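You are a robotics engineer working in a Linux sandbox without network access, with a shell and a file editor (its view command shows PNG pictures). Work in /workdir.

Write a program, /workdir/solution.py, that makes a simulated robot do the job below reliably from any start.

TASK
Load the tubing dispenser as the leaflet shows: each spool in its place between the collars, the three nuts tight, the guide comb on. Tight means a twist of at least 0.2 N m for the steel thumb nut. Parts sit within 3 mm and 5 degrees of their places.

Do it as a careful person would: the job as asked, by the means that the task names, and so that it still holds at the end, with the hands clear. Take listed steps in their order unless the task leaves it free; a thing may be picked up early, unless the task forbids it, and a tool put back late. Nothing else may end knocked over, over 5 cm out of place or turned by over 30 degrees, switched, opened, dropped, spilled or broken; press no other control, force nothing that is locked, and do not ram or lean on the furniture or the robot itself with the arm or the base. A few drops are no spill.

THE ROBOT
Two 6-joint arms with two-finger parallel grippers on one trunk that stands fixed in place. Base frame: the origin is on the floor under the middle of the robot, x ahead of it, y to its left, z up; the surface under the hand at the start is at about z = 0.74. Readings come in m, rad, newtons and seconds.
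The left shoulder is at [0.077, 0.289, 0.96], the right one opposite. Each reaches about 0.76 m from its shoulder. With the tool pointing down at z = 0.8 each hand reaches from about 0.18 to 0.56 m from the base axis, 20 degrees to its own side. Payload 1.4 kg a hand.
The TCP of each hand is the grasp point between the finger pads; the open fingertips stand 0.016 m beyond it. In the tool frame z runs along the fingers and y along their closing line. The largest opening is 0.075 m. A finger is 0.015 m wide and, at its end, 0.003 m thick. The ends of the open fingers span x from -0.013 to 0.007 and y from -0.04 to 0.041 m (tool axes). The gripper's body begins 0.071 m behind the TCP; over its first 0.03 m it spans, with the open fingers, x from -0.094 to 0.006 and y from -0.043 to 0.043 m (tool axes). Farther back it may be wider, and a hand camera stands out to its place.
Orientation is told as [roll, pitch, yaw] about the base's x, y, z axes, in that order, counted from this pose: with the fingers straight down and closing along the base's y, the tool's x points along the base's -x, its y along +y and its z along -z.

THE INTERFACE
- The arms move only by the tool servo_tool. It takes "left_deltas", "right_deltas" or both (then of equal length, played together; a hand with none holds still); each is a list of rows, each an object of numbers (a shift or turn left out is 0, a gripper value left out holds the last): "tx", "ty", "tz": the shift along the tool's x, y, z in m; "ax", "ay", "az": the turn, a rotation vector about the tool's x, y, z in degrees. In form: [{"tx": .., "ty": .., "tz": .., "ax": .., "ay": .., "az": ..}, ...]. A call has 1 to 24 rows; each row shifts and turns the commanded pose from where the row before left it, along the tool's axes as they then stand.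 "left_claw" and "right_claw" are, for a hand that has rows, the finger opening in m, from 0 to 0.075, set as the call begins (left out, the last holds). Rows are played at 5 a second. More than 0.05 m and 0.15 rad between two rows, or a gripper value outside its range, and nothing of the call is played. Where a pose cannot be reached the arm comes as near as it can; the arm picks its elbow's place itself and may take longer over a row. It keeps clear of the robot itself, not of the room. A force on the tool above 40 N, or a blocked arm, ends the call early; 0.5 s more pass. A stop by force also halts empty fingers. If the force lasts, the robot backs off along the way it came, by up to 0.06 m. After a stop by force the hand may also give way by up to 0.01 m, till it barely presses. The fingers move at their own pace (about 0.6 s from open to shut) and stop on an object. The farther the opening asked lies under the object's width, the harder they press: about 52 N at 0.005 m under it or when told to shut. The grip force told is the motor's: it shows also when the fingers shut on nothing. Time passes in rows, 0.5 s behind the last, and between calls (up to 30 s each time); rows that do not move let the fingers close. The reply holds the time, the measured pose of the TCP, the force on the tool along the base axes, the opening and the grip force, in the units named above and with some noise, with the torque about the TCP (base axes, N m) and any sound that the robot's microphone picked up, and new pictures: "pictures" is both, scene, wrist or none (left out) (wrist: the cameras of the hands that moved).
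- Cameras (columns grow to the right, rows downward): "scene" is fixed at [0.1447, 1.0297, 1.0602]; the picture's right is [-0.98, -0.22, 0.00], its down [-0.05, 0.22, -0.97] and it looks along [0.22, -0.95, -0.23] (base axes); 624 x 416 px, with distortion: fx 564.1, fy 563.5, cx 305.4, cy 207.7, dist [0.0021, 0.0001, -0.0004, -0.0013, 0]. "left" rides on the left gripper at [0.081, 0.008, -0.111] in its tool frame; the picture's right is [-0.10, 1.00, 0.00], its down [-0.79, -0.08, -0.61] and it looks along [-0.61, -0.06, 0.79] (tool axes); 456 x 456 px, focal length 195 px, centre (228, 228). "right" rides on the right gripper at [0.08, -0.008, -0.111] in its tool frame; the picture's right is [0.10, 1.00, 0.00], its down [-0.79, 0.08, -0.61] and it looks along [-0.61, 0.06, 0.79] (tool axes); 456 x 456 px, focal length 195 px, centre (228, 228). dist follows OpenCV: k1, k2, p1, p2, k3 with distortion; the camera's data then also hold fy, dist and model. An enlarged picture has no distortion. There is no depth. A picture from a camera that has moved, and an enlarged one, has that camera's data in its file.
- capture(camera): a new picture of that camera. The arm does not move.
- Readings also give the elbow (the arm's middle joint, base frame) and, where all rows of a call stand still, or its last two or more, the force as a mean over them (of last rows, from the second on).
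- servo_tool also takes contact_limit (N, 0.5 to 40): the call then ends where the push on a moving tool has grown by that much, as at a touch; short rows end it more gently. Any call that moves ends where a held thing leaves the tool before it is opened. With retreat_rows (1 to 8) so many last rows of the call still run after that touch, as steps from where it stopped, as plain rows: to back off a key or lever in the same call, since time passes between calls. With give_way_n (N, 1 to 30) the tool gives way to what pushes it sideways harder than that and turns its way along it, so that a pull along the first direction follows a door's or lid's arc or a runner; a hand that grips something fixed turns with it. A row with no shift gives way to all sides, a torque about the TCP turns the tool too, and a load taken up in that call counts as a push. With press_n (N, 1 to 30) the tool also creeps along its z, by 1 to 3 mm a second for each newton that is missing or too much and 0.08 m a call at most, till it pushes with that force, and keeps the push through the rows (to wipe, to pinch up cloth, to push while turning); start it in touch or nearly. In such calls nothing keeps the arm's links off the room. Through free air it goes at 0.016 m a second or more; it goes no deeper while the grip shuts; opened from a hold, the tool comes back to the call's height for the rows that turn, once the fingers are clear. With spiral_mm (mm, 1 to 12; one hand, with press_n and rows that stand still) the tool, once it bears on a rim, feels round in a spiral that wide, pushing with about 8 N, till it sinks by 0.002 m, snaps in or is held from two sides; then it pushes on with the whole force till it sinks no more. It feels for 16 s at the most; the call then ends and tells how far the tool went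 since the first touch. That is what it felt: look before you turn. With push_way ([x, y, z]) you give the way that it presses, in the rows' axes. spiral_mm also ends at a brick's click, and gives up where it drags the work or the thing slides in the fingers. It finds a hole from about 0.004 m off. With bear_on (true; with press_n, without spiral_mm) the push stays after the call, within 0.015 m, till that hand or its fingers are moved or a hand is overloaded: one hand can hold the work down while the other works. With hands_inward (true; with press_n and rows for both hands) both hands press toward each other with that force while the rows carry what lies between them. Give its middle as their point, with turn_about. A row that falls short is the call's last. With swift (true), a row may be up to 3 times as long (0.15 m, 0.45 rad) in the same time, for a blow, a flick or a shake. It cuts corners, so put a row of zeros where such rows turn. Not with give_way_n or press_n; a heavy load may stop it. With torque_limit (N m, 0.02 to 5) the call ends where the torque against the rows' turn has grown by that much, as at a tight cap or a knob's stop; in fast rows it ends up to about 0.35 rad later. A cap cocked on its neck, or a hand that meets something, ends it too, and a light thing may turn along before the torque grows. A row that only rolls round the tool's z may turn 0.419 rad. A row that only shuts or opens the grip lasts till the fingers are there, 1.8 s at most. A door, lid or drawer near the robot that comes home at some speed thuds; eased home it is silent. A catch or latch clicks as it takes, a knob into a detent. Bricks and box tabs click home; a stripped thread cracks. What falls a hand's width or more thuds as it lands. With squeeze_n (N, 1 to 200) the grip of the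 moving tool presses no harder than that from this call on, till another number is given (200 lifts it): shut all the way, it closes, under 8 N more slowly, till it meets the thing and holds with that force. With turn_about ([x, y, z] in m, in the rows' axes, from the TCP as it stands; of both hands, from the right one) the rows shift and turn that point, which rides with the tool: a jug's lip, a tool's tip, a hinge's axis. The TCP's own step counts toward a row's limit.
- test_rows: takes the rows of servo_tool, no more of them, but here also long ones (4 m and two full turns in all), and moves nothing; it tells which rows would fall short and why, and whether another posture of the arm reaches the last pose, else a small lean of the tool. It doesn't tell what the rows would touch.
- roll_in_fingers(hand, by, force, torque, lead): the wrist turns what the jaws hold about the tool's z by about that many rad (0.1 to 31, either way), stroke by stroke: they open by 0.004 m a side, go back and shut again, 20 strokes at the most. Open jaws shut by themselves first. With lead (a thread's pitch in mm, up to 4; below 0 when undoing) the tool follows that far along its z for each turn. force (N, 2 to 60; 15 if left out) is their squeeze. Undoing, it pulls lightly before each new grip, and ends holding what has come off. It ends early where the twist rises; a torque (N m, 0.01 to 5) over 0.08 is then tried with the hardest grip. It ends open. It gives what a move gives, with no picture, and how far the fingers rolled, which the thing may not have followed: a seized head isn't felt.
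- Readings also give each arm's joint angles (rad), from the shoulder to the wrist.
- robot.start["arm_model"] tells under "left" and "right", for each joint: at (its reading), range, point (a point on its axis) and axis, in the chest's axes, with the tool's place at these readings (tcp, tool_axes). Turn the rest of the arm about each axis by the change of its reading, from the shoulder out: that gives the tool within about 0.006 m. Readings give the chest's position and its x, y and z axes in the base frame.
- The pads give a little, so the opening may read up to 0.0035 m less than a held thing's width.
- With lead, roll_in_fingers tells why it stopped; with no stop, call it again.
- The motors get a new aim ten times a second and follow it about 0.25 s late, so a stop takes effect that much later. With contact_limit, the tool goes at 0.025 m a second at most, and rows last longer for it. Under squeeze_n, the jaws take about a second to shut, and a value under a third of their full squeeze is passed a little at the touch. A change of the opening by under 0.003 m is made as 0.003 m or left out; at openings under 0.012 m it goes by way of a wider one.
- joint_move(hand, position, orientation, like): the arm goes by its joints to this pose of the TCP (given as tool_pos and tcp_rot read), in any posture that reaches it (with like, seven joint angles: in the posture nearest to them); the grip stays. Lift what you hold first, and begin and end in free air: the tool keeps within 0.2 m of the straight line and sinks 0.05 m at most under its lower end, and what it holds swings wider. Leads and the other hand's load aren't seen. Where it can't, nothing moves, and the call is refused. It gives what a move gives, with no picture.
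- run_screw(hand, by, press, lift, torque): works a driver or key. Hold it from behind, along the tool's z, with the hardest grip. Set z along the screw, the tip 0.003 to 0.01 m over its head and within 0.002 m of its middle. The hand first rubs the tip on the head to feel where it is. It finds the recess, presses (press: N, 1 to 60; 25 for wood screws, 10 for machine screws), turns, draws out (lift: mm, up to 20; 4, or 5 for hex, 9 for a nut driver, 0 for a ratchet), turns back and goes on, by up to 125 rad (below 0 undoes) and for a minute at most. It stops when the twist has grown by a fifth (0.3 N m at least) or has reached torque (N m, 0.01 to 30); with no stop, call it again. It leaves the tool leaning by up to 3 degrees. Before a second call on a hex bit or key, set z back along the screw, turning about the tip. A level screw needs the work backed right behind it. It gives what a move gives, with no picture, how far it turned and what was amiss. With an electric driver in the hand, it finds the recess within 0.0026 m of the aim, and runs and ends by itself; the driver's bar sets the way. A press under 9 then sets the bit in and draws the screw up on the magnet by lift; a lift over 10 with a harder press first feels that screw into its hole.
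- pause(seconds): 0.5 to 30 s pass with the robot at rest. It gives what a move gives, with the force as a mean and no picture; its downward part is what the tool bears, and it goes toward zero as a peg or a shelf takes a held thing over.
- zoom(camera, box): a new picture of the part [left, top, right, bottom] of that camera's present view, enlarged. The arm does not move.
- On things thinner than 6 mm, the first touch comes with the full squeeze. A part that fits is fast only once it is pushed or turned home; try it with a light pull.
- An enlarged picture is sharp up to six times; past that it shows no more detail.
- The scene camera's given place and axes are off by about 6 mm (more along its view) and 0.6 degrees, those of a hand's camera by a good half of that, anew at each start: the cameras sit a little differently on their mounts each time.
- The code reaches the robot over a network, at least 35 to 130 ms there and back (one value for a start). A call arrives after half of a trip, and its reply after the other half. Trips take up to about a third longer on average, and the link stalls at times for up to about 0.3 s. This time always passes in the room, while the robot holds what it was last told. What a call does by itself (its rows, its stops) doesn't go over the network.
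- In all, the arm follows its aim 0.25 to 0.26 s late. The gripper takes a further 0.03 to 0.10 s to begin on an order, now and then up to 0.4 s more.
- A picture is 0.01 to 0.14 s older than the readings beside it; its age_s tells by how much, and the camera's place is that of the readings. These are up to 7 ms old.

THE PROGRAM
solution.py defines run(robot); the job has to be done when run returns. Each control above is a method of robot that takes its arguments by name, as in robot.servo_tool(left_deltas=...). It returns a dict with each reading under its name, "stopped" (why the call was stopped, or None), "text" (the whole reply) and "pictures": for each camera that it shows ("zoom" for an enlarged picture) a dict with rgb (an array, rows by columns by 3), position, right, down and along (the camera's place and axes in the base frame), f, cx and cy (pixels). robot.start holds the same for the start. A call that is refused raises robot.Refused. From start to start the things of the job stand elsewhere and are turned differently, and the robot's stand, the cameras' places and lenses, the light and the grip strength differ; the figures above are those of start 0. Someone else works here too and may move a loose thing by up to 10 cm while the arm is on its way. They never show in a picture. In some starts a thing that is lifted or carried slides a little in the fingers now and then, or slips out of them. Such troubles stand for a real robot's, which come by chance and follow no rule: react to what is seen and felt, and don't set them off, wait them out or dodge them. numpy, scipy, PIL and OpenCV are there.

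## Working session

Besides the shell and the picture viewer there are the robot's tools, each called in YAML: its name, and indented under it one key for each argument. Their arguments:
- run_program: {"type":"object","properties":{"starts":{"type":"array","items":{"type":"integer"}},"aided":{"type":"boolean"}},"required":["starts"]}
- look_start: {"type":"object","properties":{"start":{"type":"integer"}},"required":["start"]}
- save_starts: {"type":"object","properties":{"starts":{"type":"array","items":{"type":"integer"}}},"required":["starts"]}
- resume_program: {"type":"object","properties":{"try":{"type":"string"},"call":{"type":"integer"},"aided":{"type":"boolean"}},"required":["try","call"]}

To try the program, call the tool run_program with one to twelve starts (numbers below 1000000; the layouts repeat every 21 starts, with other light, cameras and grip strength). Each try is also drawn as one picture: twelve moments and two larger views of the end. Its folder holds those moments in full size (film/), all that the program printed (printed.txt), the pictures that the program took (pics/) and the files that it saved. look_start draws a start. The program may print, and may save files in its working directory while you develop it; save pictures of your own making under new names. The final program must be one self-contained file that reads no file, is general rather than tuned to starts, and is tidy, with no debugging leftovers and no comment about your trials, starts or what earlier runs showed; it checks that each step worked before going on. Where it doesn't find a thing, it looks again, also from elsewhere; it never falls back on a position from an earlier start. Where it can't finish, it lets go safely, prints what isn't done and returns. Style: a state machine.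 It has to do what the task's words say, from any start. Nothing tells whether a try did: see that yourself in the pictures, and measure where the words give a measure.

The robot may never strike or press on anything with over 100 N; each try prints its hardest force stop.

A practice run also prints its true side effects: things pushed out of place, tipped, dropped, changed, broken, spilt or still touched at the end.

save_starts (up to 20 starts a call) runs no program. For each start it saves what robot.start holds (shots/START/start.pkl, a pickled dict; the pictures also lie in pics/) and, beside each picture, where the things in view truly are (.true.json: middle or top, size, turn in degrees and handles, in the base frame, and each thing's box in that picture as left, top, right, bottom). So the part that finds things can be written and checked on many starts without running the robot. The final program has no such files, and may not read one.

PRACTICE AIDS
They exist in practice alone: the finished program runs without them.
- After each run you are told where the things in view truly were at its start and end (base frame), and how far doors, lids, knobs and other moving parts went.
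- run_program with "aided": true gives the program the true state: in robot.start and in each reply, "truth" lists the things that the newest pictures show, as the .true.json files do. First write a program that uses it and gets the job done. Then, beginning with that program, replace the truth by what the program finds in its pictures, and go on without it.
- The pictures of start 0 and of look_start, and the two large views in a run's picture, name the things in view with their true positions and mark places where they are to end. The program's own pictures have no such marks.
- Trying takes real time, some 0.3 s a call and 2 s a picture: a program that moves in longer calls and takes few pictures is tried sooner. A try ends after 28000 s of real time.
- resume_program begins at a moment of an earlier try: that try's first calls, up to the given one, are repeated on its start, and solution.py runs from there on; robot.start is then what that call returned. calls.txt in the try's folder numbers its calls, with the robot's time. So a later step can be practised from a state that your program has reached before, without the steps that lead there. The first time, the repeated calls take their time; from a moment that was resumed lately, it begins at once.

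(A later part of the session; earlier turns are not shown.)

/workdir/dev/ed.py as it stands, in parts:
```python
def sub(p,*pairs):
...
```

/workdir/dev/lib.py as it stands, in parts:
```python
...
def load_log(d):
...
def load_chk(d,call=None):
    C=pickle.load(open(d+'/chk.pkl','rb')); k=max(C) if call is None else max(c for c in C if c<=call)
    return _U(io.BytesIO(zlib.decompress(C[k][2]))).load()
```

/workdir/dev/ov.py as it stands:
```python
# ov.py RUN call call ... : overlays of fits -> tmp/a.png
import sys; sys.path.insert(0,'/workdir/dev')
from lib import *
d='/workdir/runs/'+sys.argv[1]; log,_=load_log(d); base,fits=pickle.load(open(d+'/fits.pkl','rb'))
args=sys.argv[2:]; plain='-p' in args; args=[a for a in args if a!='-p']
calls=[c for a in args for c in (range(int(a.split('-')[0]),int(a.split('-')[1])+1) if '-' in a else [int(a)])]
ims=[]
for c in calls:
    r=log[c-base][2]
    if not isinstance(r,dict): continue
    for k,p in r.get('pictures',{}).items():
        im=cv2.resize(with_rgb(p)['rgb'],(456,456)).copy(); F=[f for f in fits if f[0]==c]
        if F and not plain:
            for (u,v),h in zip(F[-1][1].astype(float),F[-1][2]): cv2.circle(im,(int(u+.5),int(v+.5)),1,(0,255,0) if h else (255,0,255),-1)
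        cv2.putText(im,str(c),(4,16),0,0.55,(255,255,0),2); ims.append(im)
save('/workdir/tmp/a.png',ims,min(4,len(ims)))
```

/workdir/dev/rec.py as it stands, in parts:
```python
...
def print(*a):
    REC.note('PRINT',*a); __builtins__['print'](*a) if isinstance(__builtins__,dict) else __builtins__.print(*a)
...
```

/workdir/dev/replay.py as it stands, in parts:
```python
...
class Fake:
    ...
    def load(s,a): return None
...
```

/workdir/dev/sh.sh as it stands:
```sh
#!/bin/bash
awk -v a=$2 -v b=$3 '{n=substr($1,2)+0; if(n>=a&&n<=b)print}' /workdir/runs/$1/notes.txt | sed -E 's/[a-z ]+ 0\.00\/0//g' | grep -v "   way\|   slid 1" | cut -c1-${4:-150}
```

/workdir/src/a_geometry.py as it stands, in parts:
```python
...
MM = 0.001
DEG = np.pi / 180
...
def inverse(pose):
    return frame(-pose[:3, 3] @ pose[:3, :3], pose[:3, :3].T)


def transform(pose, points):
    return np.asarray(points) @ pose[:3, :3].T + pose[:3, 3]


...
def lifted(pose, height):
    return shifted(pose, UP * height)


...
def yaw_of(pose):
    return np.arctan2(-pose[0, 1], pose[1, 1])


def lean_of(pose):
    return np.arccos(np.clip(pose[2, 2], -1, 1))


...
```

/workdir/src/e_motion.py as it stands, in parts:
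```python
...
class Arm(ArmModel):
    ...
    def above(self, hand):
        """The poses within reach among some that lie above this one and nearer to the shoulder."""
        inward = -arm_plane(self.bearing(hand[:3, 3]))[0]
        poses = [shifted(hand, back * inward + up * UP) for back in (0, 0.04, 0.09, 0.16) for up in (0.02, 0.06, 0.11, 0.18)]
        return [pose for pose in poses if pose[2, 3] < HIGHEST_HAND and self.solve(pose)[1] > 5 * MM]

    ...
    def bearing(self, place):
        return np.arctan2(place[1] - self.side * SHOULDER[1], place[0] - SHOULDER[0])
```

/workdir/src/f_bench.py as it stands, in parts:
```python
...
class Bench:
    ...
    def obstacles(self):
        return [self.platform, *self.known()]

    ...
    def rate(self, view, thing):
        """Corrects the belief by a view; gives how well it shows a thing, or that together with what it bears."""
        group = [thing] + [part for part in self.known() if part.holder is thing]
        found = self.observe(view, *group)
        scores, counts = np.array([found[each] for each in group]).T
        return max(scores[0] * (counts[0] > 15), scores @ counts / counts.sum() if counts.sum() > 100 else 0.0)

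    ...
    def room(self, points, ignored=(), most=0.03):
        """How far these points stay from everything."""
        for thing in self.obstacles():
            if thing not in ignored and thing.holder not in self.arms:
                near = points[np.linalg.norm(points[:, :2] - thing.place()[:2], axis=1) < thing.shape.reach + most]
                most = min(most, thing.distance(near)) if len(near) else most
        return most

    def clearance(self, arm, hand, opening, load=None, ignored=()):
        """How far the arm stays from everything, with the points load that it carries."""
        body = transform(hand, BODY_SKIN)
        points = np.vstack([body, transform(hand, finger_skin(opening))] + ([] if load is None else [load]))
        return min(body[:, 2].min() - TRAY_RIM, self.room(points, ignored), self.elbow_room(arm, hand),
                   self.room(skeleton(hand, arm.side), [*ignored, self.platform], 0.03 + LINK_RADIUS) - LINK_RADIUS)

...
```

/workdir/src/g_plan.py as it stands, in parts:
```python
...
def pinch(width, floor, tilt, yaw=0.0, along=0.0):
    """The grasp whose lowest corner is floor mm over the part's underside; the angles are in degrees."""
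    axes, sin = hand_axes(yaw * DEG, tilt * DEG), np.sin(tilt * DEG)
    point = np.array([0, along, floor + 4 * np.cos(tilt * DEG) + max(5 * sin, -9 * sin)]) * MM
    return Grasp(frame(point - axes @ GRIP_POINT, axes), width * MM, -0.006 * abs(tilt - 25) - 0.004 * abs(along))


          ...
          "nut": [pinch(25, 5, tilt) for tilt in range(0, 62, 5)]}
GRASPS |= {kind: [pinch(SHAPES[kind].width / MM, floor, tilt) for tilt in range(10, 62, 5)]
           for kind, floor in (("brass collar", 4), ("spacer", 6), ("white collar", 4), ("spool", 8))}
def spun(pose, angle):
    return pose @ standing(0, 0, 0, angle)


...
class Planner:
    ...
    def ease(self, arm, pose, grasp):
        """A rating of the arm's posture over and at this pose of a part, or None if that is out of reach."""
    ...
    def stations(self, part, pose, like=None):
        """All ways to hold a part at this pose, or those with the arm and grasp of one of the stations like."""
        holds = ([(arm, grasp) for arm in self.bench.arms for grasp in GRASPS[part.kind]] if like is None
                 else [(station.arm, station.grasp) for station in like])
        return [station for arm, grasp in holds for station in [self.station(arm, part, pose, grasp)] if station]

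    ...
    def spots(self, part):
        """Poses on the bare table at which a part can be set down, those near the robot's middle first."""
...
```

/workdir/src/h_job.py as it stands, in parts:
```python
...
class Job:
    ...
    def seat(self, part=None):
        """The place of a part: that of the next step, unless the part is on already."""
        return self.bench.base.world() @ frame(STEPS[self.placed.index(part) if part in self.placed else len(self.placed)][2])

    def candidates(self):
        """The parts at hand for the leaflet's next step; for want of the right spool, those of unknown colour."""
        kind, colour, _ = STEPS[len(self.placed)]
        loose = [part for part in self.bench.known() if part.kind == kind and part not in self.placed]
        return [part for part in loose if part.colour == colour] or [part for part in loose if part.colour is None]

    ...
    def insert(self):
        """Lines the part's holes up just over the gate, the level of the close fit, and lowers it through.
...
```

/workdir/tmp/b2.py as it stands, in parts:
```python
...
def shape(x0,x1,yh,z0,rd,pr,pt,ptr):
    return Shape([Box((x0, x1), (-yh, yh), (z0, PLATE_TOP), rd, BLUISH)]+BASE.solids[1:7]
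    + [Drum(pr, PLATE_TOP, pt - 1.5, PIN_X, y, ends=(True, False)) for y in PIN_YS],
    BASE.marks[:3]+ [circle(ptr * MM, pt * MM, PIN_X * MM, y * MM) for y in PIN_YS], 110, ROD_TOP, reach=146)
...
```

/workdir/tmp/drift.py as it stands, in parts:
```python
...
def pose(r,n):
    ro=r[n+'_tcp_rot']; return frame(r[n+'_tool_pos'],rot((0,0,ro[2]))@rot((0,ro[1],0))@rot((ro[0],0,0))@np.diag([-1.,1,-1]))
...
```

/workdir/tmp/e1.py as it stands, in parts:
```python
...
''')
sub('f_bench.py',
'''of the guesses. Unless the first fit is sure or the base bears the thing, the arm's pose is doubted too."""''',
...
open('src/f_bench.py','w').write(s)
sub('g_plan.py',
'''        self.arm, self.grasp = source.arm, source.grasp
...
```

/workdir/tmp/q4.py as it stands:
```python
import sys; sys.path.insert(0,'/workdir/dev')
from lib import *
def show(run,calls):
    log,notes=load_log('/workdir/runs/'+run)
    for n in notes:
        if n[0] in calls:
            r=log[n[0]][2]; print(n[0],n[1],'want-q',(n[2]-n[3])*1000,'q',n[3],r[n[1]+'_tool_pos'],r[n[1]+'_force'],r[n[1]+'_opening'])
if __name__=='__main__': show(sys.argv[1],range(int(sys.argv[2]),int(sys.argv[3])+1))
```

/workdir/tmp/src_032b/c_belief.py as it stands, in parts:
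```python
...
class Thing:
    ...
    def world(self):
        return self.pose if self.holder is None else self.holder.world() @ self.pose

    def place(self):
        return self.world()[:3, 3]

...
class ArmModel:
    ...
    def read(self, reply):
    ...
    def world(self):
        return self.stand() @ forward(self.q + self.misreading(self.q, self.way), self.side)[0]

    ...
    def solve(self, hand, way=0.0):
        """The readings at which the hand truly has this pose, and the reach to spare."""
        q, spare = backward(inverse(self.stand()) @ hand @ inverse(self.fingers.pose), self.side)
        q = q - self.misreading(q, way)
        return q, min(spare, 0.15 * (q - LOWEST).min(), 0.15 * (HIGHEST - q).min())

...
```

```bash
cd /workdir; grep "PRINT\|crept" runs/034_start18/notes.txt | cut -c1-120; for r in runs/034*; do echo -n "$r $(grep -c crept $r/notes.txt) $(grep -c regained $r/notes.txt); "; done; echo; cat > tmp/d31.py <<'E'
import sys; sys.path.insert(0,'dev')
from replay import *
import lib
d='runs/034_start31'; C=pickle.load(open(d+'/chk.pkl','rb')); print([(k,v[0]) for k,v in C.items() if v[1]==4])
k=min(k for k,v in C.items() if v[1]==4 and v[0]=='recover')
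job=load_chk(d,k); lib.REC=Fake(None,0,0,True); P=job.planner; P.failed=[]; b=job.bench
part=job.candidates()[0]; goals=P.stations(part,job.seat())
def show(s): return '%s tilt %.0f merit %.2f yaw %.0f'%(s.arm.name,180-lean_of(s.grasp.hand)/DEG,s.merit,yaw_of(s.pose)/DEG)
print(part.place(),[show(s) for s in goals][:30]); S=P.stations(part,part.world()); print([show(s) for s in S])
sp=P.spots(part); print(len(sp),[p[:2,3] for p in sp[:5]])
for s in S:
    h=s.pose@s.grasp.hand; load=transform(inverse(s.grasp.hand),part.shape.skin)
    print([round(1000*b.clearance(s.arm,lifted(h,z),s.grasp.width,transform(lifted(h,z),load),[part]),1) for z in (0,.03,.05,.07,.09,.14)],[(x[:3,3]-h[:3,3]).round(2).tolist() for x in s.arm.above(lifted(h,.03))])
E
python3 tmp/d31.py
```

```text
[70] PRINT Step 1: the right hand does not get to its goal.
[74]    crept
[396] PRINT Step 16: the base is not where it was.
[398] PRINT Step 16: the right arm has not come to the end of its way.
[592]    PRINT regained [-0.6 -1.5 -1.5 -0.8  0.2  0.4]
[741] PRINT The dispenser is loaded.
runs/034_start0 0 0; runs/034_start15 0 0; runs/034_start18 1 1; runs/034_start21 0 0; runs/034_start28 0 0; runs/034_start31 0 0; runs/034_start36 0 0; runs/034_start39 1 0; 
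[(90, 'approach'), (93, 'choose'), (111, 'recover'), (146, 'choose'), (163, 'recover'), (198, 'recover'), (232, 'choose'), (249, 'recover'), (284, 'recover'), (318, 'choose')]
[0.27 0.3  0.74] ['right tilt 15 merit 0.44 yaw 41', 'right tilt 20 merit 0.80 yaw 41', 'right tilt 25 merit 0.83 yaw 41', 'right tilt 30 merit 0.80 yaw 41', 'right tilt 35 merit 0.81 yaw 41', 'right tilt 40 merit 0.70 yaw 41', 'right tilt 45 merit 0.63 yaw 41', 'right tilt 50 merit 0.60 yaw 41', 'right tilt 55 merit 0.57 yaw 41', 'right tilt 60 merit 0.50 yaw 41', 'left tilt 10 merit 0.07 yaw -36', 'left tilt 15 merit 0.77 yaw -36', 'left tilt 20 merit 0.80 yaw -36', 'left tilt 25 merit 0.83 yaw -36', 'left tilt 30 merit 0.80 yaw -36', 'left tilt 35 merit 0.81 yaw -36', 'left tilt 40 merit 0.82 yaw -36', 'left tilt 45 merit 0.79 yaw -36', 'left tilt 50 merit 0.80 yaw -36', 'left tilt 55 merit 0.77 yaw -36', 'left tilt 60 merit 0.70 yaw -36']
[]
43 [array([ 0.34, -0.18]), array([ 0.3 , -0.18]), array([ 0.34, -0.2 ]), array([ 0.26, -0.12]), array([ 0.32, -0.2 ])]
```

```bash
cd /workdir; cat >> tmp/d31.py <<'E'
print(part.place()*1000,b.base.place()*1000)
for arm in b.arms:
  for tilt in range(-20,30,5):
    g=pinch(part.shape.width/MM,8,tilt); out=[]
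    for turn in range(-50,51,20):
        pose=spun(part.world(),arm.bearing(part.place())-yaw_of(part.world())+turn*DEG); h=pose@g.hand
        e=P.ease(arm,pose,g)
        out.append('%s sp%.0f cl%.0f'%('-' if e is None else '%.2f'%e,arm.solve(h)[1]*1000,1000*min(b.clearance(arm,lifted(h,z),g.opening,ignored=[part]) for z in (0,.015,.03))))
    print(arm.name,tilt,' | '.join(out))
E
python3 tmp/d31.py | tail -21; dev/sh.sh 034_start18 380 404 150 | cut -c1-150
```

```text
[269.2  304.67 744.06] [434.47  30.67 740.2 ]
right -20 - sp-186 cl-38 | - sp-210 cl-38 | - sp-223 cl-38 | - sp-223 cl-40 | - sp-211 cl-41 | - sp-186 cl-43
right -15 - sp-171 cl-34 | - sp-193 cl-34 | - sp-204 cl-33 | - sp-204 cl-33 | - sp-193 cl-33 | - sp-172 cl-35
right -10 - sp-157 cl-31 | - sp-175 cl-31 | - sp-184 cl-32 | - sp-184 cl-32 | - sp-175 cl-32 | - sp-157 cl-32
right -5 - sp-142 cl-30 | - sp-156 cl-30 | - sp-163 cl-28 | - sp-163 cl-28 | - sp-156 cl-29 | - sp-142 cl-30
right 0 - sp-128 cl-38 | - sp-137 cl-38 | - sp-142 cl-37 | - sp-142 cl-35 | - sp-137 cl-32 | - sp-127 cl-29
right 5 - sp-113 cl-46 | - sp-118 cl-46 | - sp-121 cl-45 | - sp-121 cl-43 | - sp-118 cl-41 | - sp-113 cl-38
right 10 - sp-99 cl-51 | - sp-99 cl-51 | - sp-99 cl-53 | - sp-99 cl-52 | - sp-98 cl-49 | - sp-98 cl-46
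right 15 - sp-85 cl-52 | - sp-80 cl-57 | - sp-77 cl-59 | - sp-77 cl-60 | - sp-79 cl-57 | - sp-84 cl-53
right 20 - sp-71 cl-52 | - sp-61 cl-60 | - sp-55 cl-65 | - sp-55 cl-66 | - sp-60 cl-64 | - sp-69 cl-58
right 25 - sp-57 cl-49 | - sp-42 cl-60 | - sp-33 cl-68 | - sp-33 cl-71 | - sp-40 cl-68 | - sp-55 cl-59
left -20 0.57 sp118 cl1 | 0.64 sp106 cl5 | 0.70 sp100 cl9 | 0.70 sp101 cl9 | 0.64 sp108 cl1 | 0.58 sp121 cl1
left -15 0.61 sp128 cl4 | 0.67 sp121 cl8 | 0.73 sp116 cl18 | 0.73 sp116 cl15 | 0.67 sp122 cl4 | 0.61 sp126 cl4
left -10 0.64 sp117 cl6 | 0.70 sp127 cl11 | 0.76 sp131 cl17 | 0.76 sp131 cl15 | 0.70 sp126 cl6 | 0.64 sp115 cl6
left -5 0.67 sp106 cl8 | 0.73 sp114 cl15 | 0.79 sp118 cl17 | 0.79 sp117 cl15 | 0.73 sp113 cl7 | 0.67 sp105 cl7
left 0 0.70 sp96 cl10 | 0.76 sp101 cl7 | 0.82 sp104 cl6 | 0.82 sp104 cl5 | 0.76 sp101 cl8 | 0.70 sp95 cl10
left 5 0.71 sp85 cl8 | 0.78 sp88 cl-2 | 0.85 sp90 cl-3 | 0.85 sp90 cl-4 | 0.78 sp89 cl-2 | 0.71 sp86 cl11
left 10 0.72 sp76 cl-1 | 0.80 sp76 cl-11 | 0.87 sp76 cl-12 | 0.72 sp77 cl-12 | 0.79 sp77 cl-11 | 0.72 sp77 cl1
left 15 0.73 sp67 cl-8 | 0.81 sp64 cl-20 | 0.75 sp63 cl-21 | 0.74 sp63 cl-21 | 0.66 sp65 cl-18 | 0.72 sp69 cl-4
left 20 0.74 sp58 cl-13 | 0.68 sp52 cl-27 | 0.78 sp49 cl-31 | 0.77 sp50 cl-31 | 0.67 sp54 cl-27 | 0.73 sp61 cl-9
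left 25 0.74 sp50 cl-18 | 0.69 sp40 cl-36 | 0.80 sp36 cl-36 | 0.79 sp37 cl-36 | 0.68 sp44 cl-36 | 0.73 sp55 cl-13
[380]    sunk -9.50 [0.3 0.2] [0.7, 0.6, 1.7]
[381]    low 0.00 -0.74 [0.4, -0.3, 0.5]
[381] == release 14
[383] == check 14
[384]    fit white collar 0.87/96 | 
[384]    confirm white collar [87.]
[384] == choose 15
[384] == approach 15 bar right tilt 48 merit 0.51 seat  lean 0 -8.25
[387]    fit bar 0.90/155 | base 0.27/70
[387]    confirm bar [89.7]
[389]    fit bar 0.84/169 | base 0.41/56
[389]    confirm bar [84.1]
[390]    land [ 0.5 -0.5] high [0.4]
[390] == pick 15
[393]    fit bar 0.59/168 | base 0.29/100
[393]    fit bar 0.58/169 | base 0.28/100
[393]    confirm bar [58.8 55.2]
[394]    fit bar 0.58/165 | base 0.32/98
[394]    fit bar 0.59/165 | base 0.34/98
[394]    fit bar 0.58/166 | base 0.34/98
[394]    fit bar 0.60/166 | base 0.34/98
[394]    fit bar 0.60/166 | base 0.34/98
[394]    fit bar 0.40/166 | base 0.34/103
[394]    fit bar 0.16/138 | base 0.33/105
[394]    fit bar 0.58/167 | base 0.34/98
[394]    fit bar 0.58/165 | base 0.34/98
[394]    fit bar 0.11/128 | base 0.33/105
[394]    fit bar 0.47/163 | base 0.33/105
[394]    fit bar 0.41/168 | base 0.33/104
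[394]    fit bar 0.44/168 | base 0.16/30
[394]    fit bar 0.27/171 | base 0.33/105
[394]    fit bar 0.17/133 | base 0.33/105
[394]    confirm bar [57.9 55.9 55.1 56.8 57.4 37.4 13.  54.8 54.9  7.7 43.9 37.7 40.8 24.5 13.7]
[394]    slid 5 [1.2 0.6]
[394] == carry 15
[396]    fit base 0.66/9 spool 0.99/16 white collar 0.76/15 | 
[396]    fit base 0.75/8 spool 0.98/16 white collar 0.76/15 | 
[396]    confirm base [ 0. -3.]
[396] PRINT Step 16: the base is not where it was.
[396] == recover 15
[397] == search 15
[398] PRINT Step 16: the right arm has not come to the end of its way.
[398] == recover 15
[399] == put_back 15
[404]    fit bar 0.91/152 | 
[404]    confirm bar [90.8]
[404] == choose 15
```

```bash
cd /workdir; python3 dev/ov.py 034_start18 389 393 394 396; python3 tmp/q4.py 034_start18 394 400 | cut -c1-220; python3 - <<'E'
import sys; sys.path.insert(0,'dev')
from lib import *
log,_=load_log('runs/034_start18')
for k in (395,397,398,399):
    n,kw,r=log[k]; print(k,n,{a:(b if not isinstance(b,list) else len(b)) for a,b in kw.items()},r['right_tool_pos'],r['right_force'],r['right_joint angles'],r['clock'])
E
```

```text
395 right want-q [  4.07   6.84 -28.19  10.93   4.62   2.68] q [ 0.44  0.89  0.89  0.84  0.85 -0.93] [0.5353, 0.0175, 0.926] [-7.2, -2.0, -2.9] 0.0256
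397 right want-q [ -0.5    2.59 -13.97   2.37   2.19   1.92] q [ 0.44  0.9   0.84  0.9   0.84 -0.93] [0.5329, 0.017, 0.938] [-3.4, -1.6, -1.7] 0.0256
398 right want-q [-0.75 53.71 30.95 60.19 -6.27  3.61] q [0.63 0.94 0.8  0.75 1.61 0.07] [0.5443, 0.0489, 0.9163] [-5.8, -3.5, 5.2] 0.0256
399 right want-q [ -2.59  -7.04   8.86 -16.79  -2.4   -2.88] q [0.63 0.96 0.71 0.83 1.61 0.07] [0.5411, 0.0481, 0.9283] [-4.2, -3.0, -3.1] 0.0256
400 right want-q [ 1.9  29.36  1.76  9.13 -1.96  0.79] q [ 0.53  0.6   1.95 -0.11  0.93 -0.72] [0.4346, 0.0044, 0.8171] [0.2, 0.2, -0.2] 0.0256
395 servo_tool {'right_deltas': 11} [0.5353, 0.0175, 0.926] [-7.2, -2.0, -2.9] [0.442, 0.895, 0.0, 0.892, 0.836, 0.845, -0.927] 572.3
397 servo_tool {'right_deltas': 3} [0.5329, 0.017, 0.938] [-3.4, -1.6, -1.7] [0.442, 0.897, 0.0, 0.838, 0.897, 0.843, -0.929] 573.9
398 servo_tool {'right_deltas': 13} [0.5443, 0.0489, 0.9163] [-5.8, -3.5, 5.2] [0.63, 0.942, 0.0, 0.798, 0.747, 1.609, 0.065] 577.2
399 servo_tool {'right_deltas': 4} [0.5411, 0.0481, 0.9283] [-4.2, -3.0, -3.1] [0.634, 0.96, 0.0, 0.709, 0.834, 1.611, 0.068] 578.6
```

View /workdir/tmp/a.png

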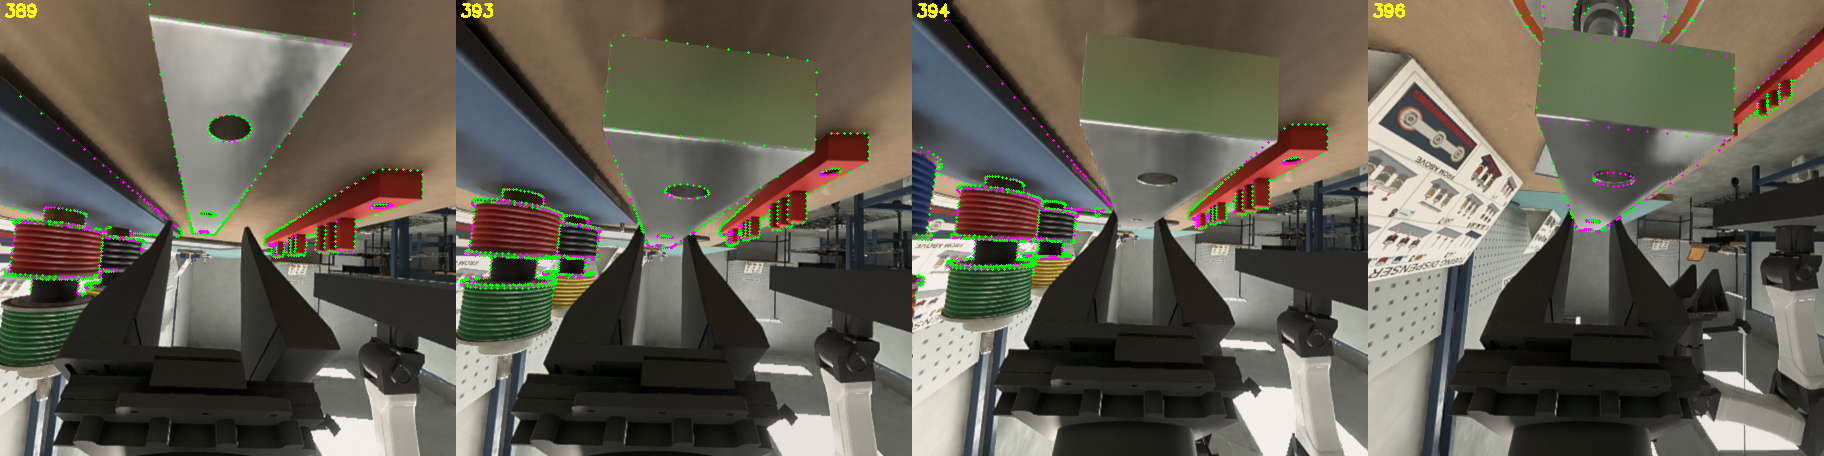

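```bash
cd /workdir; python3 - <<'E'
import glob,re
for d in sorted(glob.glob('runs/03[124]_*')+glob.glob('runs/028_*')):
    L=open(d+'/notes.txt').read().split('\n'); out=[]; on=False
    for l in L:
        if '== approach 15' in l: w=l.split(); out.append('| %s t%s a%s %s'%(w[5][0],w[7],w[-1],w[10])); on=True
        elif '== choose 16' in l: on=False
        elif on and 'fit base' in l and 'spool' in l.split('|')[0]: out.append('b%d'%sum(int(x) for x in re.findall(r'/(\d+)',l.split('|')[0])))
        elif on and '== insert' in l: out.append('i')
        elif on and 'PRINT' in l: out.append('!')
    if out: print(d[5:],' '.join(out))
E
```

```text
028_start1 | r t32 a-5.51 seat ! i ! | r t32 a-5.51 seat ! | r t32 a-5.51 seat ! | r t32 a-5.51 seat ! | r t32 a-5.51 seat ! !
028_start12 | l t24 a-3.97 seat i
028_start15 | r t32 a-5.51 seat i
028_start6 | l t24 a-3.97 seat i
031_start0 | r t24 a-3.97 seat b262 i
031_start1 | r t32 a-5.51 seat b250 i
031_start15 | r t32 a-5.51 seat b176 i
031_start16 | l t48 a-38.25 seat b520 ! b404 i
031_start17 | l t32 a-5.51 seat b240 i
031_start2 | r t43 a-89.49 tow | r t48 a-8.25 seat b267 i
031_start3 | l t24 a-3.97 seat b206 i
031_start4 | l t48 a-8.25 seat b333 i
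031_start5 | l t48 a-38.25 seat b549 i
031_start8 | l t49 a89.38 tow ! | l t43 a90.31 tow | l t32 a-5.51 seat b151 i
032_start0 | r t24 a-3.97 seat b240 i
032_start10 | l t24 a-3.97 seat b199 i
032_start15 | r t32 a-5.51 seat b177 i
032_start18 | r t48 a-8.25 seat b87 b88 i
032_start23 | r t43 a-89.51 tow | r t48 a-8.25 seat b155 i
032_start30 | l t40 a-6.95 seat b327 i
032_start37 | l t48 a-38.25 seat b660 b593 i
032_start39 | r t48 a-8.25 seat b144 i
032_start7 | l t24 a-3.97 seat b262 i
032_start9 | l t40 a-6.95 seat b190 i
034_start0 | r t24 a-3.97 seat b245 i
034_start15 | r t32 a-5.51 seat b183 i
034_start18 | r t48 a-8.25 seat b40 b39 ! ! | l t48 a-38.25 seat b527 i
034_start21 | r t24 a-3.97 seat b253 i
034_start28 | l t24 a-3.97 seat b267 i
034_start36 | r t32 a-5.51 seat b289 b289 i
034_start39 | r t48 a-8.25 seat b164 i
```

```bash
cd /workdir; python3 - <<'E'
import sys; sys.path.insert(0,'dev')
from ed import sub
sub('g_plan.py','for tilt in range(10, 62, 5)]','for tilt in range(-15, 62, 5)]')
sub('f_bench.py','if counts.sum() > 100 else','if counts.sum() > 30 else',
'''        """How far these points stay from everything."""
        for thing in self.obstacles():''','''        """How far these points stay from everything; a base that is being sought counts where it last stood."""
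        for thing in (self.platform, self.base, *(part for part in self.parts if part.known)):''')
E
dev/build.sh dev/rec.py dev/x.py; cat src/b_shapes.py | sed -n 95,190p; cat src/d_vision2.py
```

```text
2018 solution.py

def lattice(*spans):
    """Points on the faces of a box whose spans are given in mm."""
    ticks = [np.linspace(low, high, int((high - low) / 8) + 2) for low, high in spans]
    points = np.stack(np.meshgrid(*ticks), -1).reshape(-1, 3)
    return points[((points == points.min(0)) | (points == points.max(0))).any(1)] * MM


class Shape:
    """Solids and further edges (holes, printed rings), about the middle of the thing's underside."""

    def __init__(self, solids, marks=(), width=0, height=0, reach=None, weight=0.0):
        self.solids, self.marks, self.weight = solids, list(marks), weight
        self.width, self.height = width * MM, height * MM
        self.round = reach is None
        self.reach = self.width / 2 if self.round else reach * MM
        if self.round:
            self.skin = np.vstack([circle(self.reach, z)[::2, :3] for z in (0, self.height / 2, self.height)])
        else:
            self.skin = lattice((-width / 2, width / 2), (-reach, reach), (0, height))

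    def outlines(self, eye):
        return [edge for solid in self.solids for edge in solid.outlines(eye)] + self.marks


def holes(radius, height, ys=(0,)):
    return [circle(radius * MM, z * MM, 0, y * MM) for y in ys for z in (0, height)]


def collar(width, height, weight):
    return Shape([Drum(width / 2, 0.7, height - 0.7)], holes(8, height) + holes(width / 2 - 0.7, height),
                 width, height, weight=weight)


def finger_solids(opening):
    """The fingers and the gripper's body in the tool's frame."""
    half = opening / 2 / MM
    solids = [Box((-100, 14), (-70, 70), (-100, -52))]
    for s in (-1, 1):
        sides = [(0, -s, 0), (1, 0, 0.11), (-1, 0, 0.66), (0, 0, 1), (0, 0, -1)]
        solids.append(Block(sides + [(0, s, 0.09)], [-half, 7.7, 18.2, 16, 15, half + 4.3]))
        solids.append(Block(sides + [(0, s, 0.42)], [-half, 8, 18.2, -15, 60, half - 0.7]))
    return solids


def finger_skin(opening):
    """Points on the fingers in the tool's frame."""
    return np.array([(x, sign * (opening / 2 / MM + y), z) for z in np.linspace(-56, 16, 10)
                     for x in np.linspace(0.66 * z - 18.2, 7.7 - 0.11 * z, 3 + int((16 - z) / 10))
                     for y in (0, max(4.3 - 0.09 * z, -0.7 - 0.42 * z)) for sign in (-1, 1)]) * MM


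def finger_shape(opening):
    """The outline of the fingers' ends as the hand's camera sees it."""
    corners = np.array([(-31.4, 0, -20.2), (-7.9, 0, 15.65), (5.85, 0, 15.9), (5.85, 2.87, 15.9),
                        (9.3, 5.6, -15.5), (10.4, 10.9, -31.2)]) * MM + (0, opening / 2, 0)
    marks = []
    for mirror in ((1, -1, 1), (1, 1, 1)):
        for start, end, outward in zip(corners, corners[1:], ((0, -1, 0), (0, -1, 0), UP, (0, 1, 0), (0, 1, 0))):
            trim = 0.15 * (end - start)
            marks.append(straight((start + trim) * mirror, (end - trim) * mirror, np.multiply(outward, mirror), DARK))
    return Shape([], marks, reach=60)


BODY_SKIN = np.vstack([lattice((-96, 12), (-48, 48), (-105, -55)), lattice((-78, -10), (-34, 34), (-200, -105))[::2],
                       lattice((12, 66), (-10, 10), (-120, -104)),
                       transform(frame((0.081, 0, -0.11), rot((0, -38 * DEG, 0))), lattice((-15, 15), (-24, 24), (-18, 12)))])
HAND_CORE = np.array([(-44, 0, -125), (-60, 0, -80), (-20, 0, -80), (-15, 0, -40), (0, 0, -10), (25, 0, -110), (70, 0, -110)]) * MM
BLUISH, REDDISH, DARK = (-0.9, 0, 0.9), (0.9, -0.9, 0), (-0.58, -0.58, -0.58)
RODS = (88, 0, -88)
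PLATE_TOP, ROD_SHOULDER, ROD_TOP = 12, 127, 146.5
PIN_X, PIN_YS, PIN_TOP = -50, (110, -110), 23.2
TEETH = [group + offset for group in (70, 0, -70) for offset in (-13, 0, 13)]

BASE = Shape(
    [Box((-65.3, 45.6), (-129.6, 129.6), (2.7, PLATE_TOP), 2, BLUISH)]
    + [Drum(5.85, PLATE_TOP, ROD_SHOULDER - 1.5, y=y, ends=(False, True)) for y in RODS]
    + [Drum(3.8, ROD_SHOULDER - 1, ROD_TOP - 2.5, y=y, ends=(False, False)) for y in RODS]
    + [Drum(3, PLATE_TOP, PIN_TOP - 1.5, PIN_X, y, ends=(True, False)) for y in PIN_YS],
    [circle(2.95 * MM, (ROD_TOP - 0.2) * MM, 0, y * MM) for y in RODS]
    + [circle(1.9 * MM, PIN_TOP * MM, PIN_X * MM, y * MM) for y in PIN_YS], 110, ROD_TOP, reach=146)
SPOOL = Shape([Drum(28, 34, 36), Drum(26.5, 2, 34, ends=(False, False)), Drum(28, 0, 2)],
              holes(8, 36) + holes(23.5, 36) + holes(26.9, 36), 56, 36, weight=0.55)
NUT = Shape([Drum(12.5, 5, 15, ends=(False, True)), Drum(8, 0, 5, ends=(False, False))], holes(4.35, 15), 26, 15,
            weight=0.55)
BAR = Shape([Box((-13, 13), (-108, 108), (0, 12))], holes(4.7, 12, RODS), 26, 12, reach=109, weight=1.5)
COMB = Shape([Box((-8, 8), (-120, 120), (0, 12), 0.4, REDDISH)]
             + [Box((-4, 4), (y - 2.9, y + 2.9), (11, 30), 1) for y in TEETH],
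             holes(3.6, 12, PIN_YS), 16, 30, reach=121, weight=0.9)
PLATFORM_FRONT = 172
PLATFORM = Shape([Box((-200, PLATFORM_FRONT), (-445, 445), (790, 865))], reach=480)
SHAPES = {"base": BASE, "brass collar": collar(26, 12, 0.5), "spacer": collar(28, 18, 0.15),
          "white collar": collar(32, 12, 0.1), "spool": SPOOL, "nut": NUT, "bar": BAR, "comb": COMB}

# ---------------------------------------------------------------- finding things anywhere on the table

AREA = np.array([(0.1, -0.62), (0.86, 0.72)])
TRAY_FLOOR, TRAY_RIM, TABLE_CELL = TABLE + 4 * MM, TABLE + 10 * MM, 5 * MM
SPOOL_HUES = {"red": (-5, 15), "orange": (23, 12), "yellow": (52, 17), "green": (130, 40), "blue": (222, 35)}


def ramp(value, zero, one):
    return np.clip((value - zero) / (one - zero), 0, 1)


def hue_saturation_value(rgb):
    return np.moveaxis(cv2.cvtColor(np.atleast_3d(rgb).astype(np.float32), cv2.COLOR_RGB2HSV), 2, 0)


def likeness(rgb, kind):
    """How well each pixel has the colour of the upper face of this kind of thing, from 0 to 1."""
    hue, saturation, value = hue_saturation_value(rgb)

    def near(wanted, within):
        return ramp(np.abs(wrap(hue - wanted, 360)), within + 8, within)

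    if kind == "base":
        return near(218, 25) * ramp(saturation, 0.15, 0.28)
    if kind == "comb":
        return near(0, 10) * ramp(saturation, 0.4, 0.55)
    if kind == "brass collar":
        return near(52, 14) * ramp(saturation, 0.25, 0.45)
    if kind == "table":
        return near(30, 12) * ramp(saturation, 0.08, 0.14) * ramp(saturation, 0.55, 0.48) * ramp(value, 50, 70)
    if kind == "spacer":
        return ramp(value, 115, 85) * ramp(saturation, 0.55, 0.35)
    return ramp(saturation, 0.22, 0.12) * (ramp(value, 60, 100) if kind in ("nut", "bar") else ramp(value, 150, 190))


def cells(size):
    xs, ys = (np.arange(low, high, size) for low, high in AREA.T)
    return np.stack(np.meshgrid(xs, ys, indexing="ij"), -1)


def from_above(view, z, size):
    """The picture as seen from above on the level z: colours, which cells it shows, and their places."""
    places = cells(size)
    camera = view.arm.camera()
    local = (np.dstack([places, np.full(places.shape[:2], z)]) - camera[:3, 3]) @ camera[:3, :3]
    pixels = view.centre + view.f * local[..., :2] / local[..., 2:].clip(0.01)
    coarse = np.dstack(np.meshgrid(*(np.arange(2, side, 4.0) for side in view.rgb.shape[1::-1])))
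    rays = np.dstack([(coarse - view.centre) / view.f, np.ones(coarse.shape[:2])]).reshape(-1, 3)
    clear = view.shows(transform(camera, 0.2 * rays), coarse.reshape(-1, 2), []).reshape(coarse.shape[:2])
    clear = cv2.erode(clear.astype(np.float32), np.ones((3, 3)), borderType=cv2.BORDER_CONSTANT, borderValue=0)
    shown = (sample(clear, pixels / 4 - 0.5) > 0.5) & (local[..., 2] > 0.03) & (local[..., 2] < view.f * 3.2 * MM)
    return sample(view.rgb, pixels), shown, places


def peaks(merit, least, apart):
    tops = np.argwhere((merit > least) & (merit >= cv2.dilate(merit, np.ones((apart, apart)))))
    return sorted(map(tuple, tops), key=lambda cell: -merit[cell])[:10]


def round_candidates(view, kind):
    """Merits and poses of places that show the upper face of a round thing of this kind."""
    shape, size = SHAPES[kind], 1.25 * MM
    rgb, shown, places = from_above(view, TRAY_FLOOR + shape.height, size)
    half = int(shape.reach / size) + 6
    across, down = np.meshgrid(*[np.arange(-half, half + 1.0) * size] * 2)
    radii, twice = np.hypot(across, down), 2 * np.arctan2(down, across)
    bore = 4.2 * MM if kind == "nut" else 7.6 * MM

    def mean_over(image, weights):
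        return cv2.filter2D(image.astype(np.float32), -1, weights.astype(np.float32)) / np.abs(weights).sum()

    field = edge_field(*gradients(rgb)) * shown[..., None]
    rim = np.exp(-0.5 * ((radii - shape.reach) / size) ** 2)
    roundness = (mean_over(field[..., 0], rim * np.cos(twice)) + mean_over(field[..., 1], rim * np.sin(twice)))
    colour = likeness(rgb, kind) * shown
    face = mean_over(colour, (radii > bore + 1.5 * MM) & (radii < min(shape.reach - 1.5 * MM, 21 * MM)))
    around = mean_over(colour, (radii > shape.reach + 2 * MM) & (radii < shape.reach + 5 * MM))
    merit = roundness * np.clip(face - 0.5 * around, 0, 1)
    return [(merit[cell], standing(*places[cell], TRAY_FLOOR)) for cell in peaks(merit, 0.12, half)]


def long_candidates(view, kind):
    """Merits and poses of places that show a long thing of this kind."""
    box, size = SHAPES[kind].solids[0].limits, 2.5 * MM
    rgb, shown, _ = from_above(view, TABLE + box[2, 1], size)
    alike = likeness(rgb, kind)
    votes = ((alike - (likeness(rgb, "table") if kind == "base" else 1 - alike)) * shown).astype(np.float32)
    inner = tuple(int(span / size) | 1 for span in np.ptp(box[1::-1], axis=1))
    outer = tuple(span + 8 for span in inner)
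    side, found, distinct = int(np.hypot(*votes.shape)), [], []
    for yaw in np.arange(-90, 90, 2.0):
        warp = cv2.getRotationMatrix2D((votes.shape[1] / 2, votes.shape[0] / 2), -yaw, 1)
        warp[:, 2] += (side - np.array(votes.shape[::-1])) / 2
        upright = cv2.warpAffine(votes, warp, (side, side))
        inside, whole = (cv2.boxFilter(upright, -1, extent, normalize=False) for extent in (inner, outer))
        merit = 0.65 * inside / np.prod(inner) - 0.35 * (whole - inside) / (np.prod(outer) - np.prod(inner))
        for cell in peaks(merit, 0.4, 15):
            column, row = cv2.invertAffineTransform(warp) @ (*cell[::-1], 1)
            middle = standing(*(AREA[0] + size * np.array([row, column])), TABLE, yaw * DEG)
            found.append((merit[cell], middle @ frame((-box[0].mean(), 0, 0))))
    for merit, pose in sorted(found, key=lambda each: -each[0]):
        if all(gap(pose, other)[0] > 0.05 for _, other in distinct):
            distinct.append((merit, pose))
    return distinct[:3]


def bare_table(view):
    """For each cell of the table, whether the view shows it empty."""
    rgb, shown, _ = from_above(view, TABLE, TABLE_CELL)
    return (likeness(rgb, "table") > 0.5) & shown


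def floor_under(view, pose, shape):
    """The level of what a round thing stands on: the table or a tray."""
    around = transform(pose, circle(shape.reach + 5 * MM, 0)[:, :3])
    bare = likeness(sample(view.rgb, view.project(around)[0]), "table")
    return TABLE if bare.mean() > 0.35 else TRAY_FLOOR


def along_sight(view, pose, level):
    """The pose on this level that looks the same in the view."""
    sight = pose[:3, 3] - view.arm.camera()[:3, 3]
    return shifted(pose, sight * (level - pose[2, 3]) / sight[2])


def tubing_colour(view, spool, others):
    """The colour of the tubing on a spool, or None if too little of it shows."""
    toward = transform(inverse(spool.world()), view.arm.camera()[:3, 3])
    angles, heights = np.meshgrid(np.arctan2(toward[1], toward[0]) + np.linspace(-0.9, 0.9, 9), np.linspace(6, 30, 7))
    points = np.dstack([26.7 * np.cos(angles), 26.7 * np.sin(angles), heights]).reshape(-1, 3) * MM
    points = transform(spool.world(), points)
    pixels = view.project(points)[0]
    pixels = pixels[view.shows(points, pixels, others, [spool], np.zeros(len(points), int))]
    if len(pixels) < 16:
        return None
    hue, saturation, value = hue_saturation_value(sample(view.rgb, pixels))
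    shares = {name: np.mean((np.abs(wrap(hue - wanted, 360)) < within) & (saturation > 0.25))
              for name, (wanted, within) in SPOOL_HUES.items()}
    shares["black"] = np.mean((saturation < 0.25) & (value < 110))
    return next((name for name, share in shares.items() if share > 0.6), None)


def bar_holes_show(view, pose):
    """Whether two of the three holes of a bar at this pose stand out from its face."""
    holes_and_face = [sample(view.rgb, view.project(transform(pose, [(0, (y + beside) * MM, BAR.height) for y in RODS]))[0])
                      for beside in (0, 11, -11)]
    hole, *face = np.array(holes_and_face, float).mean(axis=(2, 3))
    return np.count_nonzero(hole < 0.85 * np.min(face, axis=0)) >= 2
```

```bash
cd /workdir; export OMP_NUM_THREADS=1 OPENBLAS_NUM_THREADS=1
(python3 tmp/s2.py 034_start31 031_start1 031_start2 031_start3 > tmp/o1.txt 2>&1 & python3 tmp/s2.py 031_start4 031_start5 031_start8 031_start16 > tmp/o2.txt 2>&1; wait); cat tmp/o1.txt tmp/o2.txt | cut -c1-170
```

```text
034_start31 base [0.43 0.03] 1 [('bar', [0.31, -0.02], 11), ('comb', [0.23, 0.08], -5)] missing []
     5 spool 21 aside left tilt -5 along 0 merits 0.82 0.81 short 0
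     16 bar 77 seat left tilt 24 along 0 merits 0.85 0.72 short 0
     20 comb 8 aside left tilt -10 along 0 merits 0.64 0.62 short 0
    102 s
031_start1 base [0.44 0.08] 1 [('bar', [0.29, 0.07], 5), ('comb', [0.23, 0.06], 7)] missing []
     16 bar 73 seat right tilt 32 along 0 merits 0.77 0.72 short 0
     20 comb 8 aside right tilt -10 along 0 merits 0.59 0.78 short 0
    69 s
031_start2 base [0.54 0.02] 1 [('bar', [0.68, -0.07], 1), ('comb', [0.42, 0.04], 10)] missing []
     16 bar 58 tow right tilt 43 along -88 merits 0.99 0.53 short 0
     20 comb 8 seat right tilt 40 along 0 merits 0.70 0.69 short 0
    55 s
031_start3 base [0.44 0.17] 0 [('bar', [0.34, 0.15], 1), ('comb', [0.23, 0.09], -1)] missing []
     16 bar 60 seat left tilt 24 along 0 merits 0.67 0.63 short 0
     20 comb 4 aside left tilt -10 along 0 merits 0.63 0.65 short 0
    64 s
031_start4 base [0.44 0.  ] -3 [('bar', [0.55, -0.05], 7), ('comb', [0.28, -0.01], 6)] missing []
     16 bar 77 seat left tilt 48 along 0 merits 0.54 0.51 short 0
     20 comb 8 aside left tilt 0 along 0 merits 0.65 0.78 short 0
    60 s
031_start5 base [0.54 0.01] -1 [('bar', [0.41, 0.03], -13), ('comb', [0.34, -0.02], 7)] missing []
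     16 bar 56 seat left tilt 48 along -30 merits 0.28 0.09 short 0
     20 comb 8 seat right tilt 40 along 0 merits 0.45 0.69 short 0
    75 s
031_start8 base [0.48 0.02] 1 [('bar', [0.64, 0.07], -3), ('comb', [0.35, 0.09], 12)] missing []
     16 bar 72 tow left tilt 49 along 88 merits 0.99 0.57 short 0
     20 comb 8 seat right tilt 40 along 0 merits 0.68 0.68 short 0
    73 s
031_start16 base [0.59 0.03] 1 [('bar', [0.47, 0.03], -5), ('comb', [0.41, 0.05], 0)] missing []
     16 bar 35 seat left tilt 48 along -30 merits 0.33 -0.91 short 0
     17 nut 11 seat right tilt 50 along 0 merits 0.85 0.22 short 0
     20 comb 8 seat left tilt 40 along 0 merits 0.68 0.72 short 0
    77 s
```

```bash
cd /workdir; python3 - <<'E'
import glob,re
n=0
for d in sorted(glob.glob('runs/02[5-9]_*')+glob.glob('runs/03[124]_*')):
    try: L=open(d+'/notes.txt').read().split('\n')
    except: continue
    st=''; kind=''; n+=sum('== pick' in l for l in L)
    for i,l in enumerate(L):
        if '== ' in l:
            st=l.split()[2]
            if st=='approach': kind=l.split()[4]
        if 'PRINT Step' in l and ('left the tool' in l or 'in the hand' in l or 'slid' in l or 'did not get' in l) and st not in('run_down',):
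            nxt=[x.split('PRINT')[1][9:50] for x in L[i+1:i+120] if 'PRINT' in x][:1]
            print(d[5:],l.split()[0],st,kind,l.split('PRINT')[1][9:70],'->',nxt)
print(n,'picks')
E
```

```text
028_start0 [72] pick brass the fingers did not get the brass collar. -> ['the fingers did not get the brass collar.']
028_start0 [134] pick brass the fingers did not get the brass collar. -> ['the fingers did not get the brass collar.']
028_start0 [196] pick brass the fingers did not get the brass collar. -> ['the fingers did not get the brass collar.']
028_start0 [245] pick brass the fingers did not get the brass collar. -> ['the fingers did not get the brass collar.']
028_start0 [270] pick brass the fingers did not get the brass collar. -> ['the fingers did not get the brass collar.']
028_start0 [295] pick brass the fingers did not get the brass collar. -> ['. Not in place: brass collar, brass colla']
028_start15 [641] pick comb  the fingers did not get the comb. -> [' the fingers did not get the comb.']
028_start15 [671] pick comb  the fingers did not get the comb. -> [' the comb is not where it was.']
028_start15 [712] pick comb  the fingers did not get the comb. -> [' the fingers did not get the comb.']
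028_start15 [741] pick comb  the fingers did not get the comb. -> [' the fingers did not get the comb.']
028_start15 [771] pick comb  the fingers did not get the comb. -> ['. Not in place: comb. Nuts not tight: 0.']
031_start1 [87] insert spool the spool is not in the hand as it was. -> ['the spool is not in the hand as it was.']
031_start1 [92] insert spool the spool is not in the hand as it was. -> []
031_start10 [27] carry brass the right arm was stopped in row 6 (right hand): the held thi -> ['the brass collar is not where it was.']
034_start0 [348] pick nut  the right arm was stopped in row 5 (right hand): the held th -> []
825 picks
```

```bash
cd /workdir; python3 - <<'E'
import glob,re,numpy as np
for d in sorted(glob.glob('runs/034_*'))+['runs/032_start9','runs/032_start37','runs/032_start23']:
    L=open(d+'/notes.txt').read().split('\n'); S=[]; out=[]
    for l in L:
        if ' stroke ' in l: S.append(float(l.split()[2]))
        if ' twists ' in l:
            t=eval(l.split('twists')[1]); out.append('free %.2f last %.2f %s'%(np.median(S) if S else -1,S[-1] if S else -1,t)); S=[]
        if ' gauge ' in l and out and not out[-1].endswith('mm'): out[-1]+=' h%smm'%l.split()[-1]
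    print(d[5:]); [print('    ',o) for o in out]
E
```

```text
034_start0
     free 0.07 last 0.13 [0.17, 0.28, 0.38, 0.37, 0.43] h-0.83mm
     free 0.06 last 0.15 [0.31, 0.35, 0.45] h-0.51mm
     free 0.07 last 0.13 [0.28, 0.39, 0.4, 0.38, 0.24, 0.14, 0.16, 0.24] h-0.27mm
034_start15
     free 0.05 last 0.07 [0.33, 0.48] h-0.40mm
     free 0.06 last 0.09 [0.26, 0.4, 0.41] h-0.20mm
     free 0.04 last 0.20 [0.24, 0.3, 0.33, 0.52] h-0.46mm
034_start18
     free 0.05 last 0.13 [0.18, 0.21, 0.27, 0.31, 0.39, 0.53] h-0.39mm
     free 0.05 last 0.15 [0.44, 0.23, 0.45] h-1.25mm
     free 0.06 last 0.10 [0.19, 0.3, 0.38, 0.46] h-0.41mm
034_start21
     free 0.06 last 0.22 [0.2, 0.31, 0.33, 0.56] h-0.47mm
     free 0.07 last 0.11 [0.22, 0.4, 0.42] h-0.48mm
     free 0.06 last 0.06 [0.23, 0.32, 0.34, 0.16, 0.18, 0.23, 0.31, 0.38] h-0.57mm
034_start28
     free 0.07 last 0.15 [0.3, 0.42, 0.5] h-0.37mm
     free 0.06 last 0.13 [0.38, 0.3, 0.36, 0.14, 0.17, 0.26, 0.33, 0.55] h-0.56mm
     free 0.08 last 0.18 [0.21, 0.22, 0.32, 0.36, 0.45] h-0.56mm
034_start31
034_start36
     free 0.05 last 0.03 [0.21, 0.33, 0.22, 0.23, 0.18, 0.27, 0.41, 0.42] h-0.52mm
     free 0.06 last 0.06 [0.22, 0.35, 0.37, 0.32, 0.29, 0.21, 0.18, 0.26] h-0.34mm
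     free 0.07 last 0.09 [0.12, 0.26, 0.34, 0.37, 0.58] h-0.62mm
034_start39
     free 0.05 last 0.09 [0.22, 0.05, 0.13, 0.24, 0.38, 0.33, 0.36, 0.53] h-0.62mm
     free 0.06 last 0.11 [0.44, 0.24, 0.46] h-0.49mm
     free 0.05 last 0.16 [0.21, 0.25, 0.36, 0.51] h-0.37mm
032_start9
     free 0.06 last 0.18 [0.14, 0.23, 0.33, 0.29, 0.4, 0.38, 0.51] h-0.56mm
     free 0.06 last 0.17 [0.28, 0.39, 0.49] h-0.49mm
     free 0.07 last 0.27 [0.15, 0.18, 0.37, 0.36, 0.35, 0.44] h-0.66mm
032_start37
     free 0.06 last 0.07 [0.27, 0.19, 0.2, 0.17, 0.3, 0.42, 0.3, 0.38] h-0.48mm
     free 0.07 last 0.04 [0.18, 0.25, 0.26, 0.26, 0.18, 0.18, 0.25, 0.3] h-0.45mm
     free 0.06 last 0.06 [0.3, 0.27, 0.23, 0.23, 0.14, 0.14, 0.2, 0.24] h-0.43mm
     free 0.11 last 0.13 [0.29, 0.32, 0.23, 0.25, 0.19, 0.19, 0.15, 0.4] h-0.46mm
     free 0.07 last 0.14 [0.19, 0.39, 0.37, 0.57] h-0.33mm
032_start23
     free 0.04 last 0.08 [0.19, 0.24, 0.21, 0.2, 0.13, 0.18, 0.26, 0.41] h-0.82mm
     free 0.05 last 0.12 [0.18, 0.11, 0.35, 0.36, 0.58] h-0.59mm
     free 0.06 last 0.08 [0.21, 0.16, 0.13, 0.12, 0.17, 0.28, 0.36, 0.43] h-0.45mm
```

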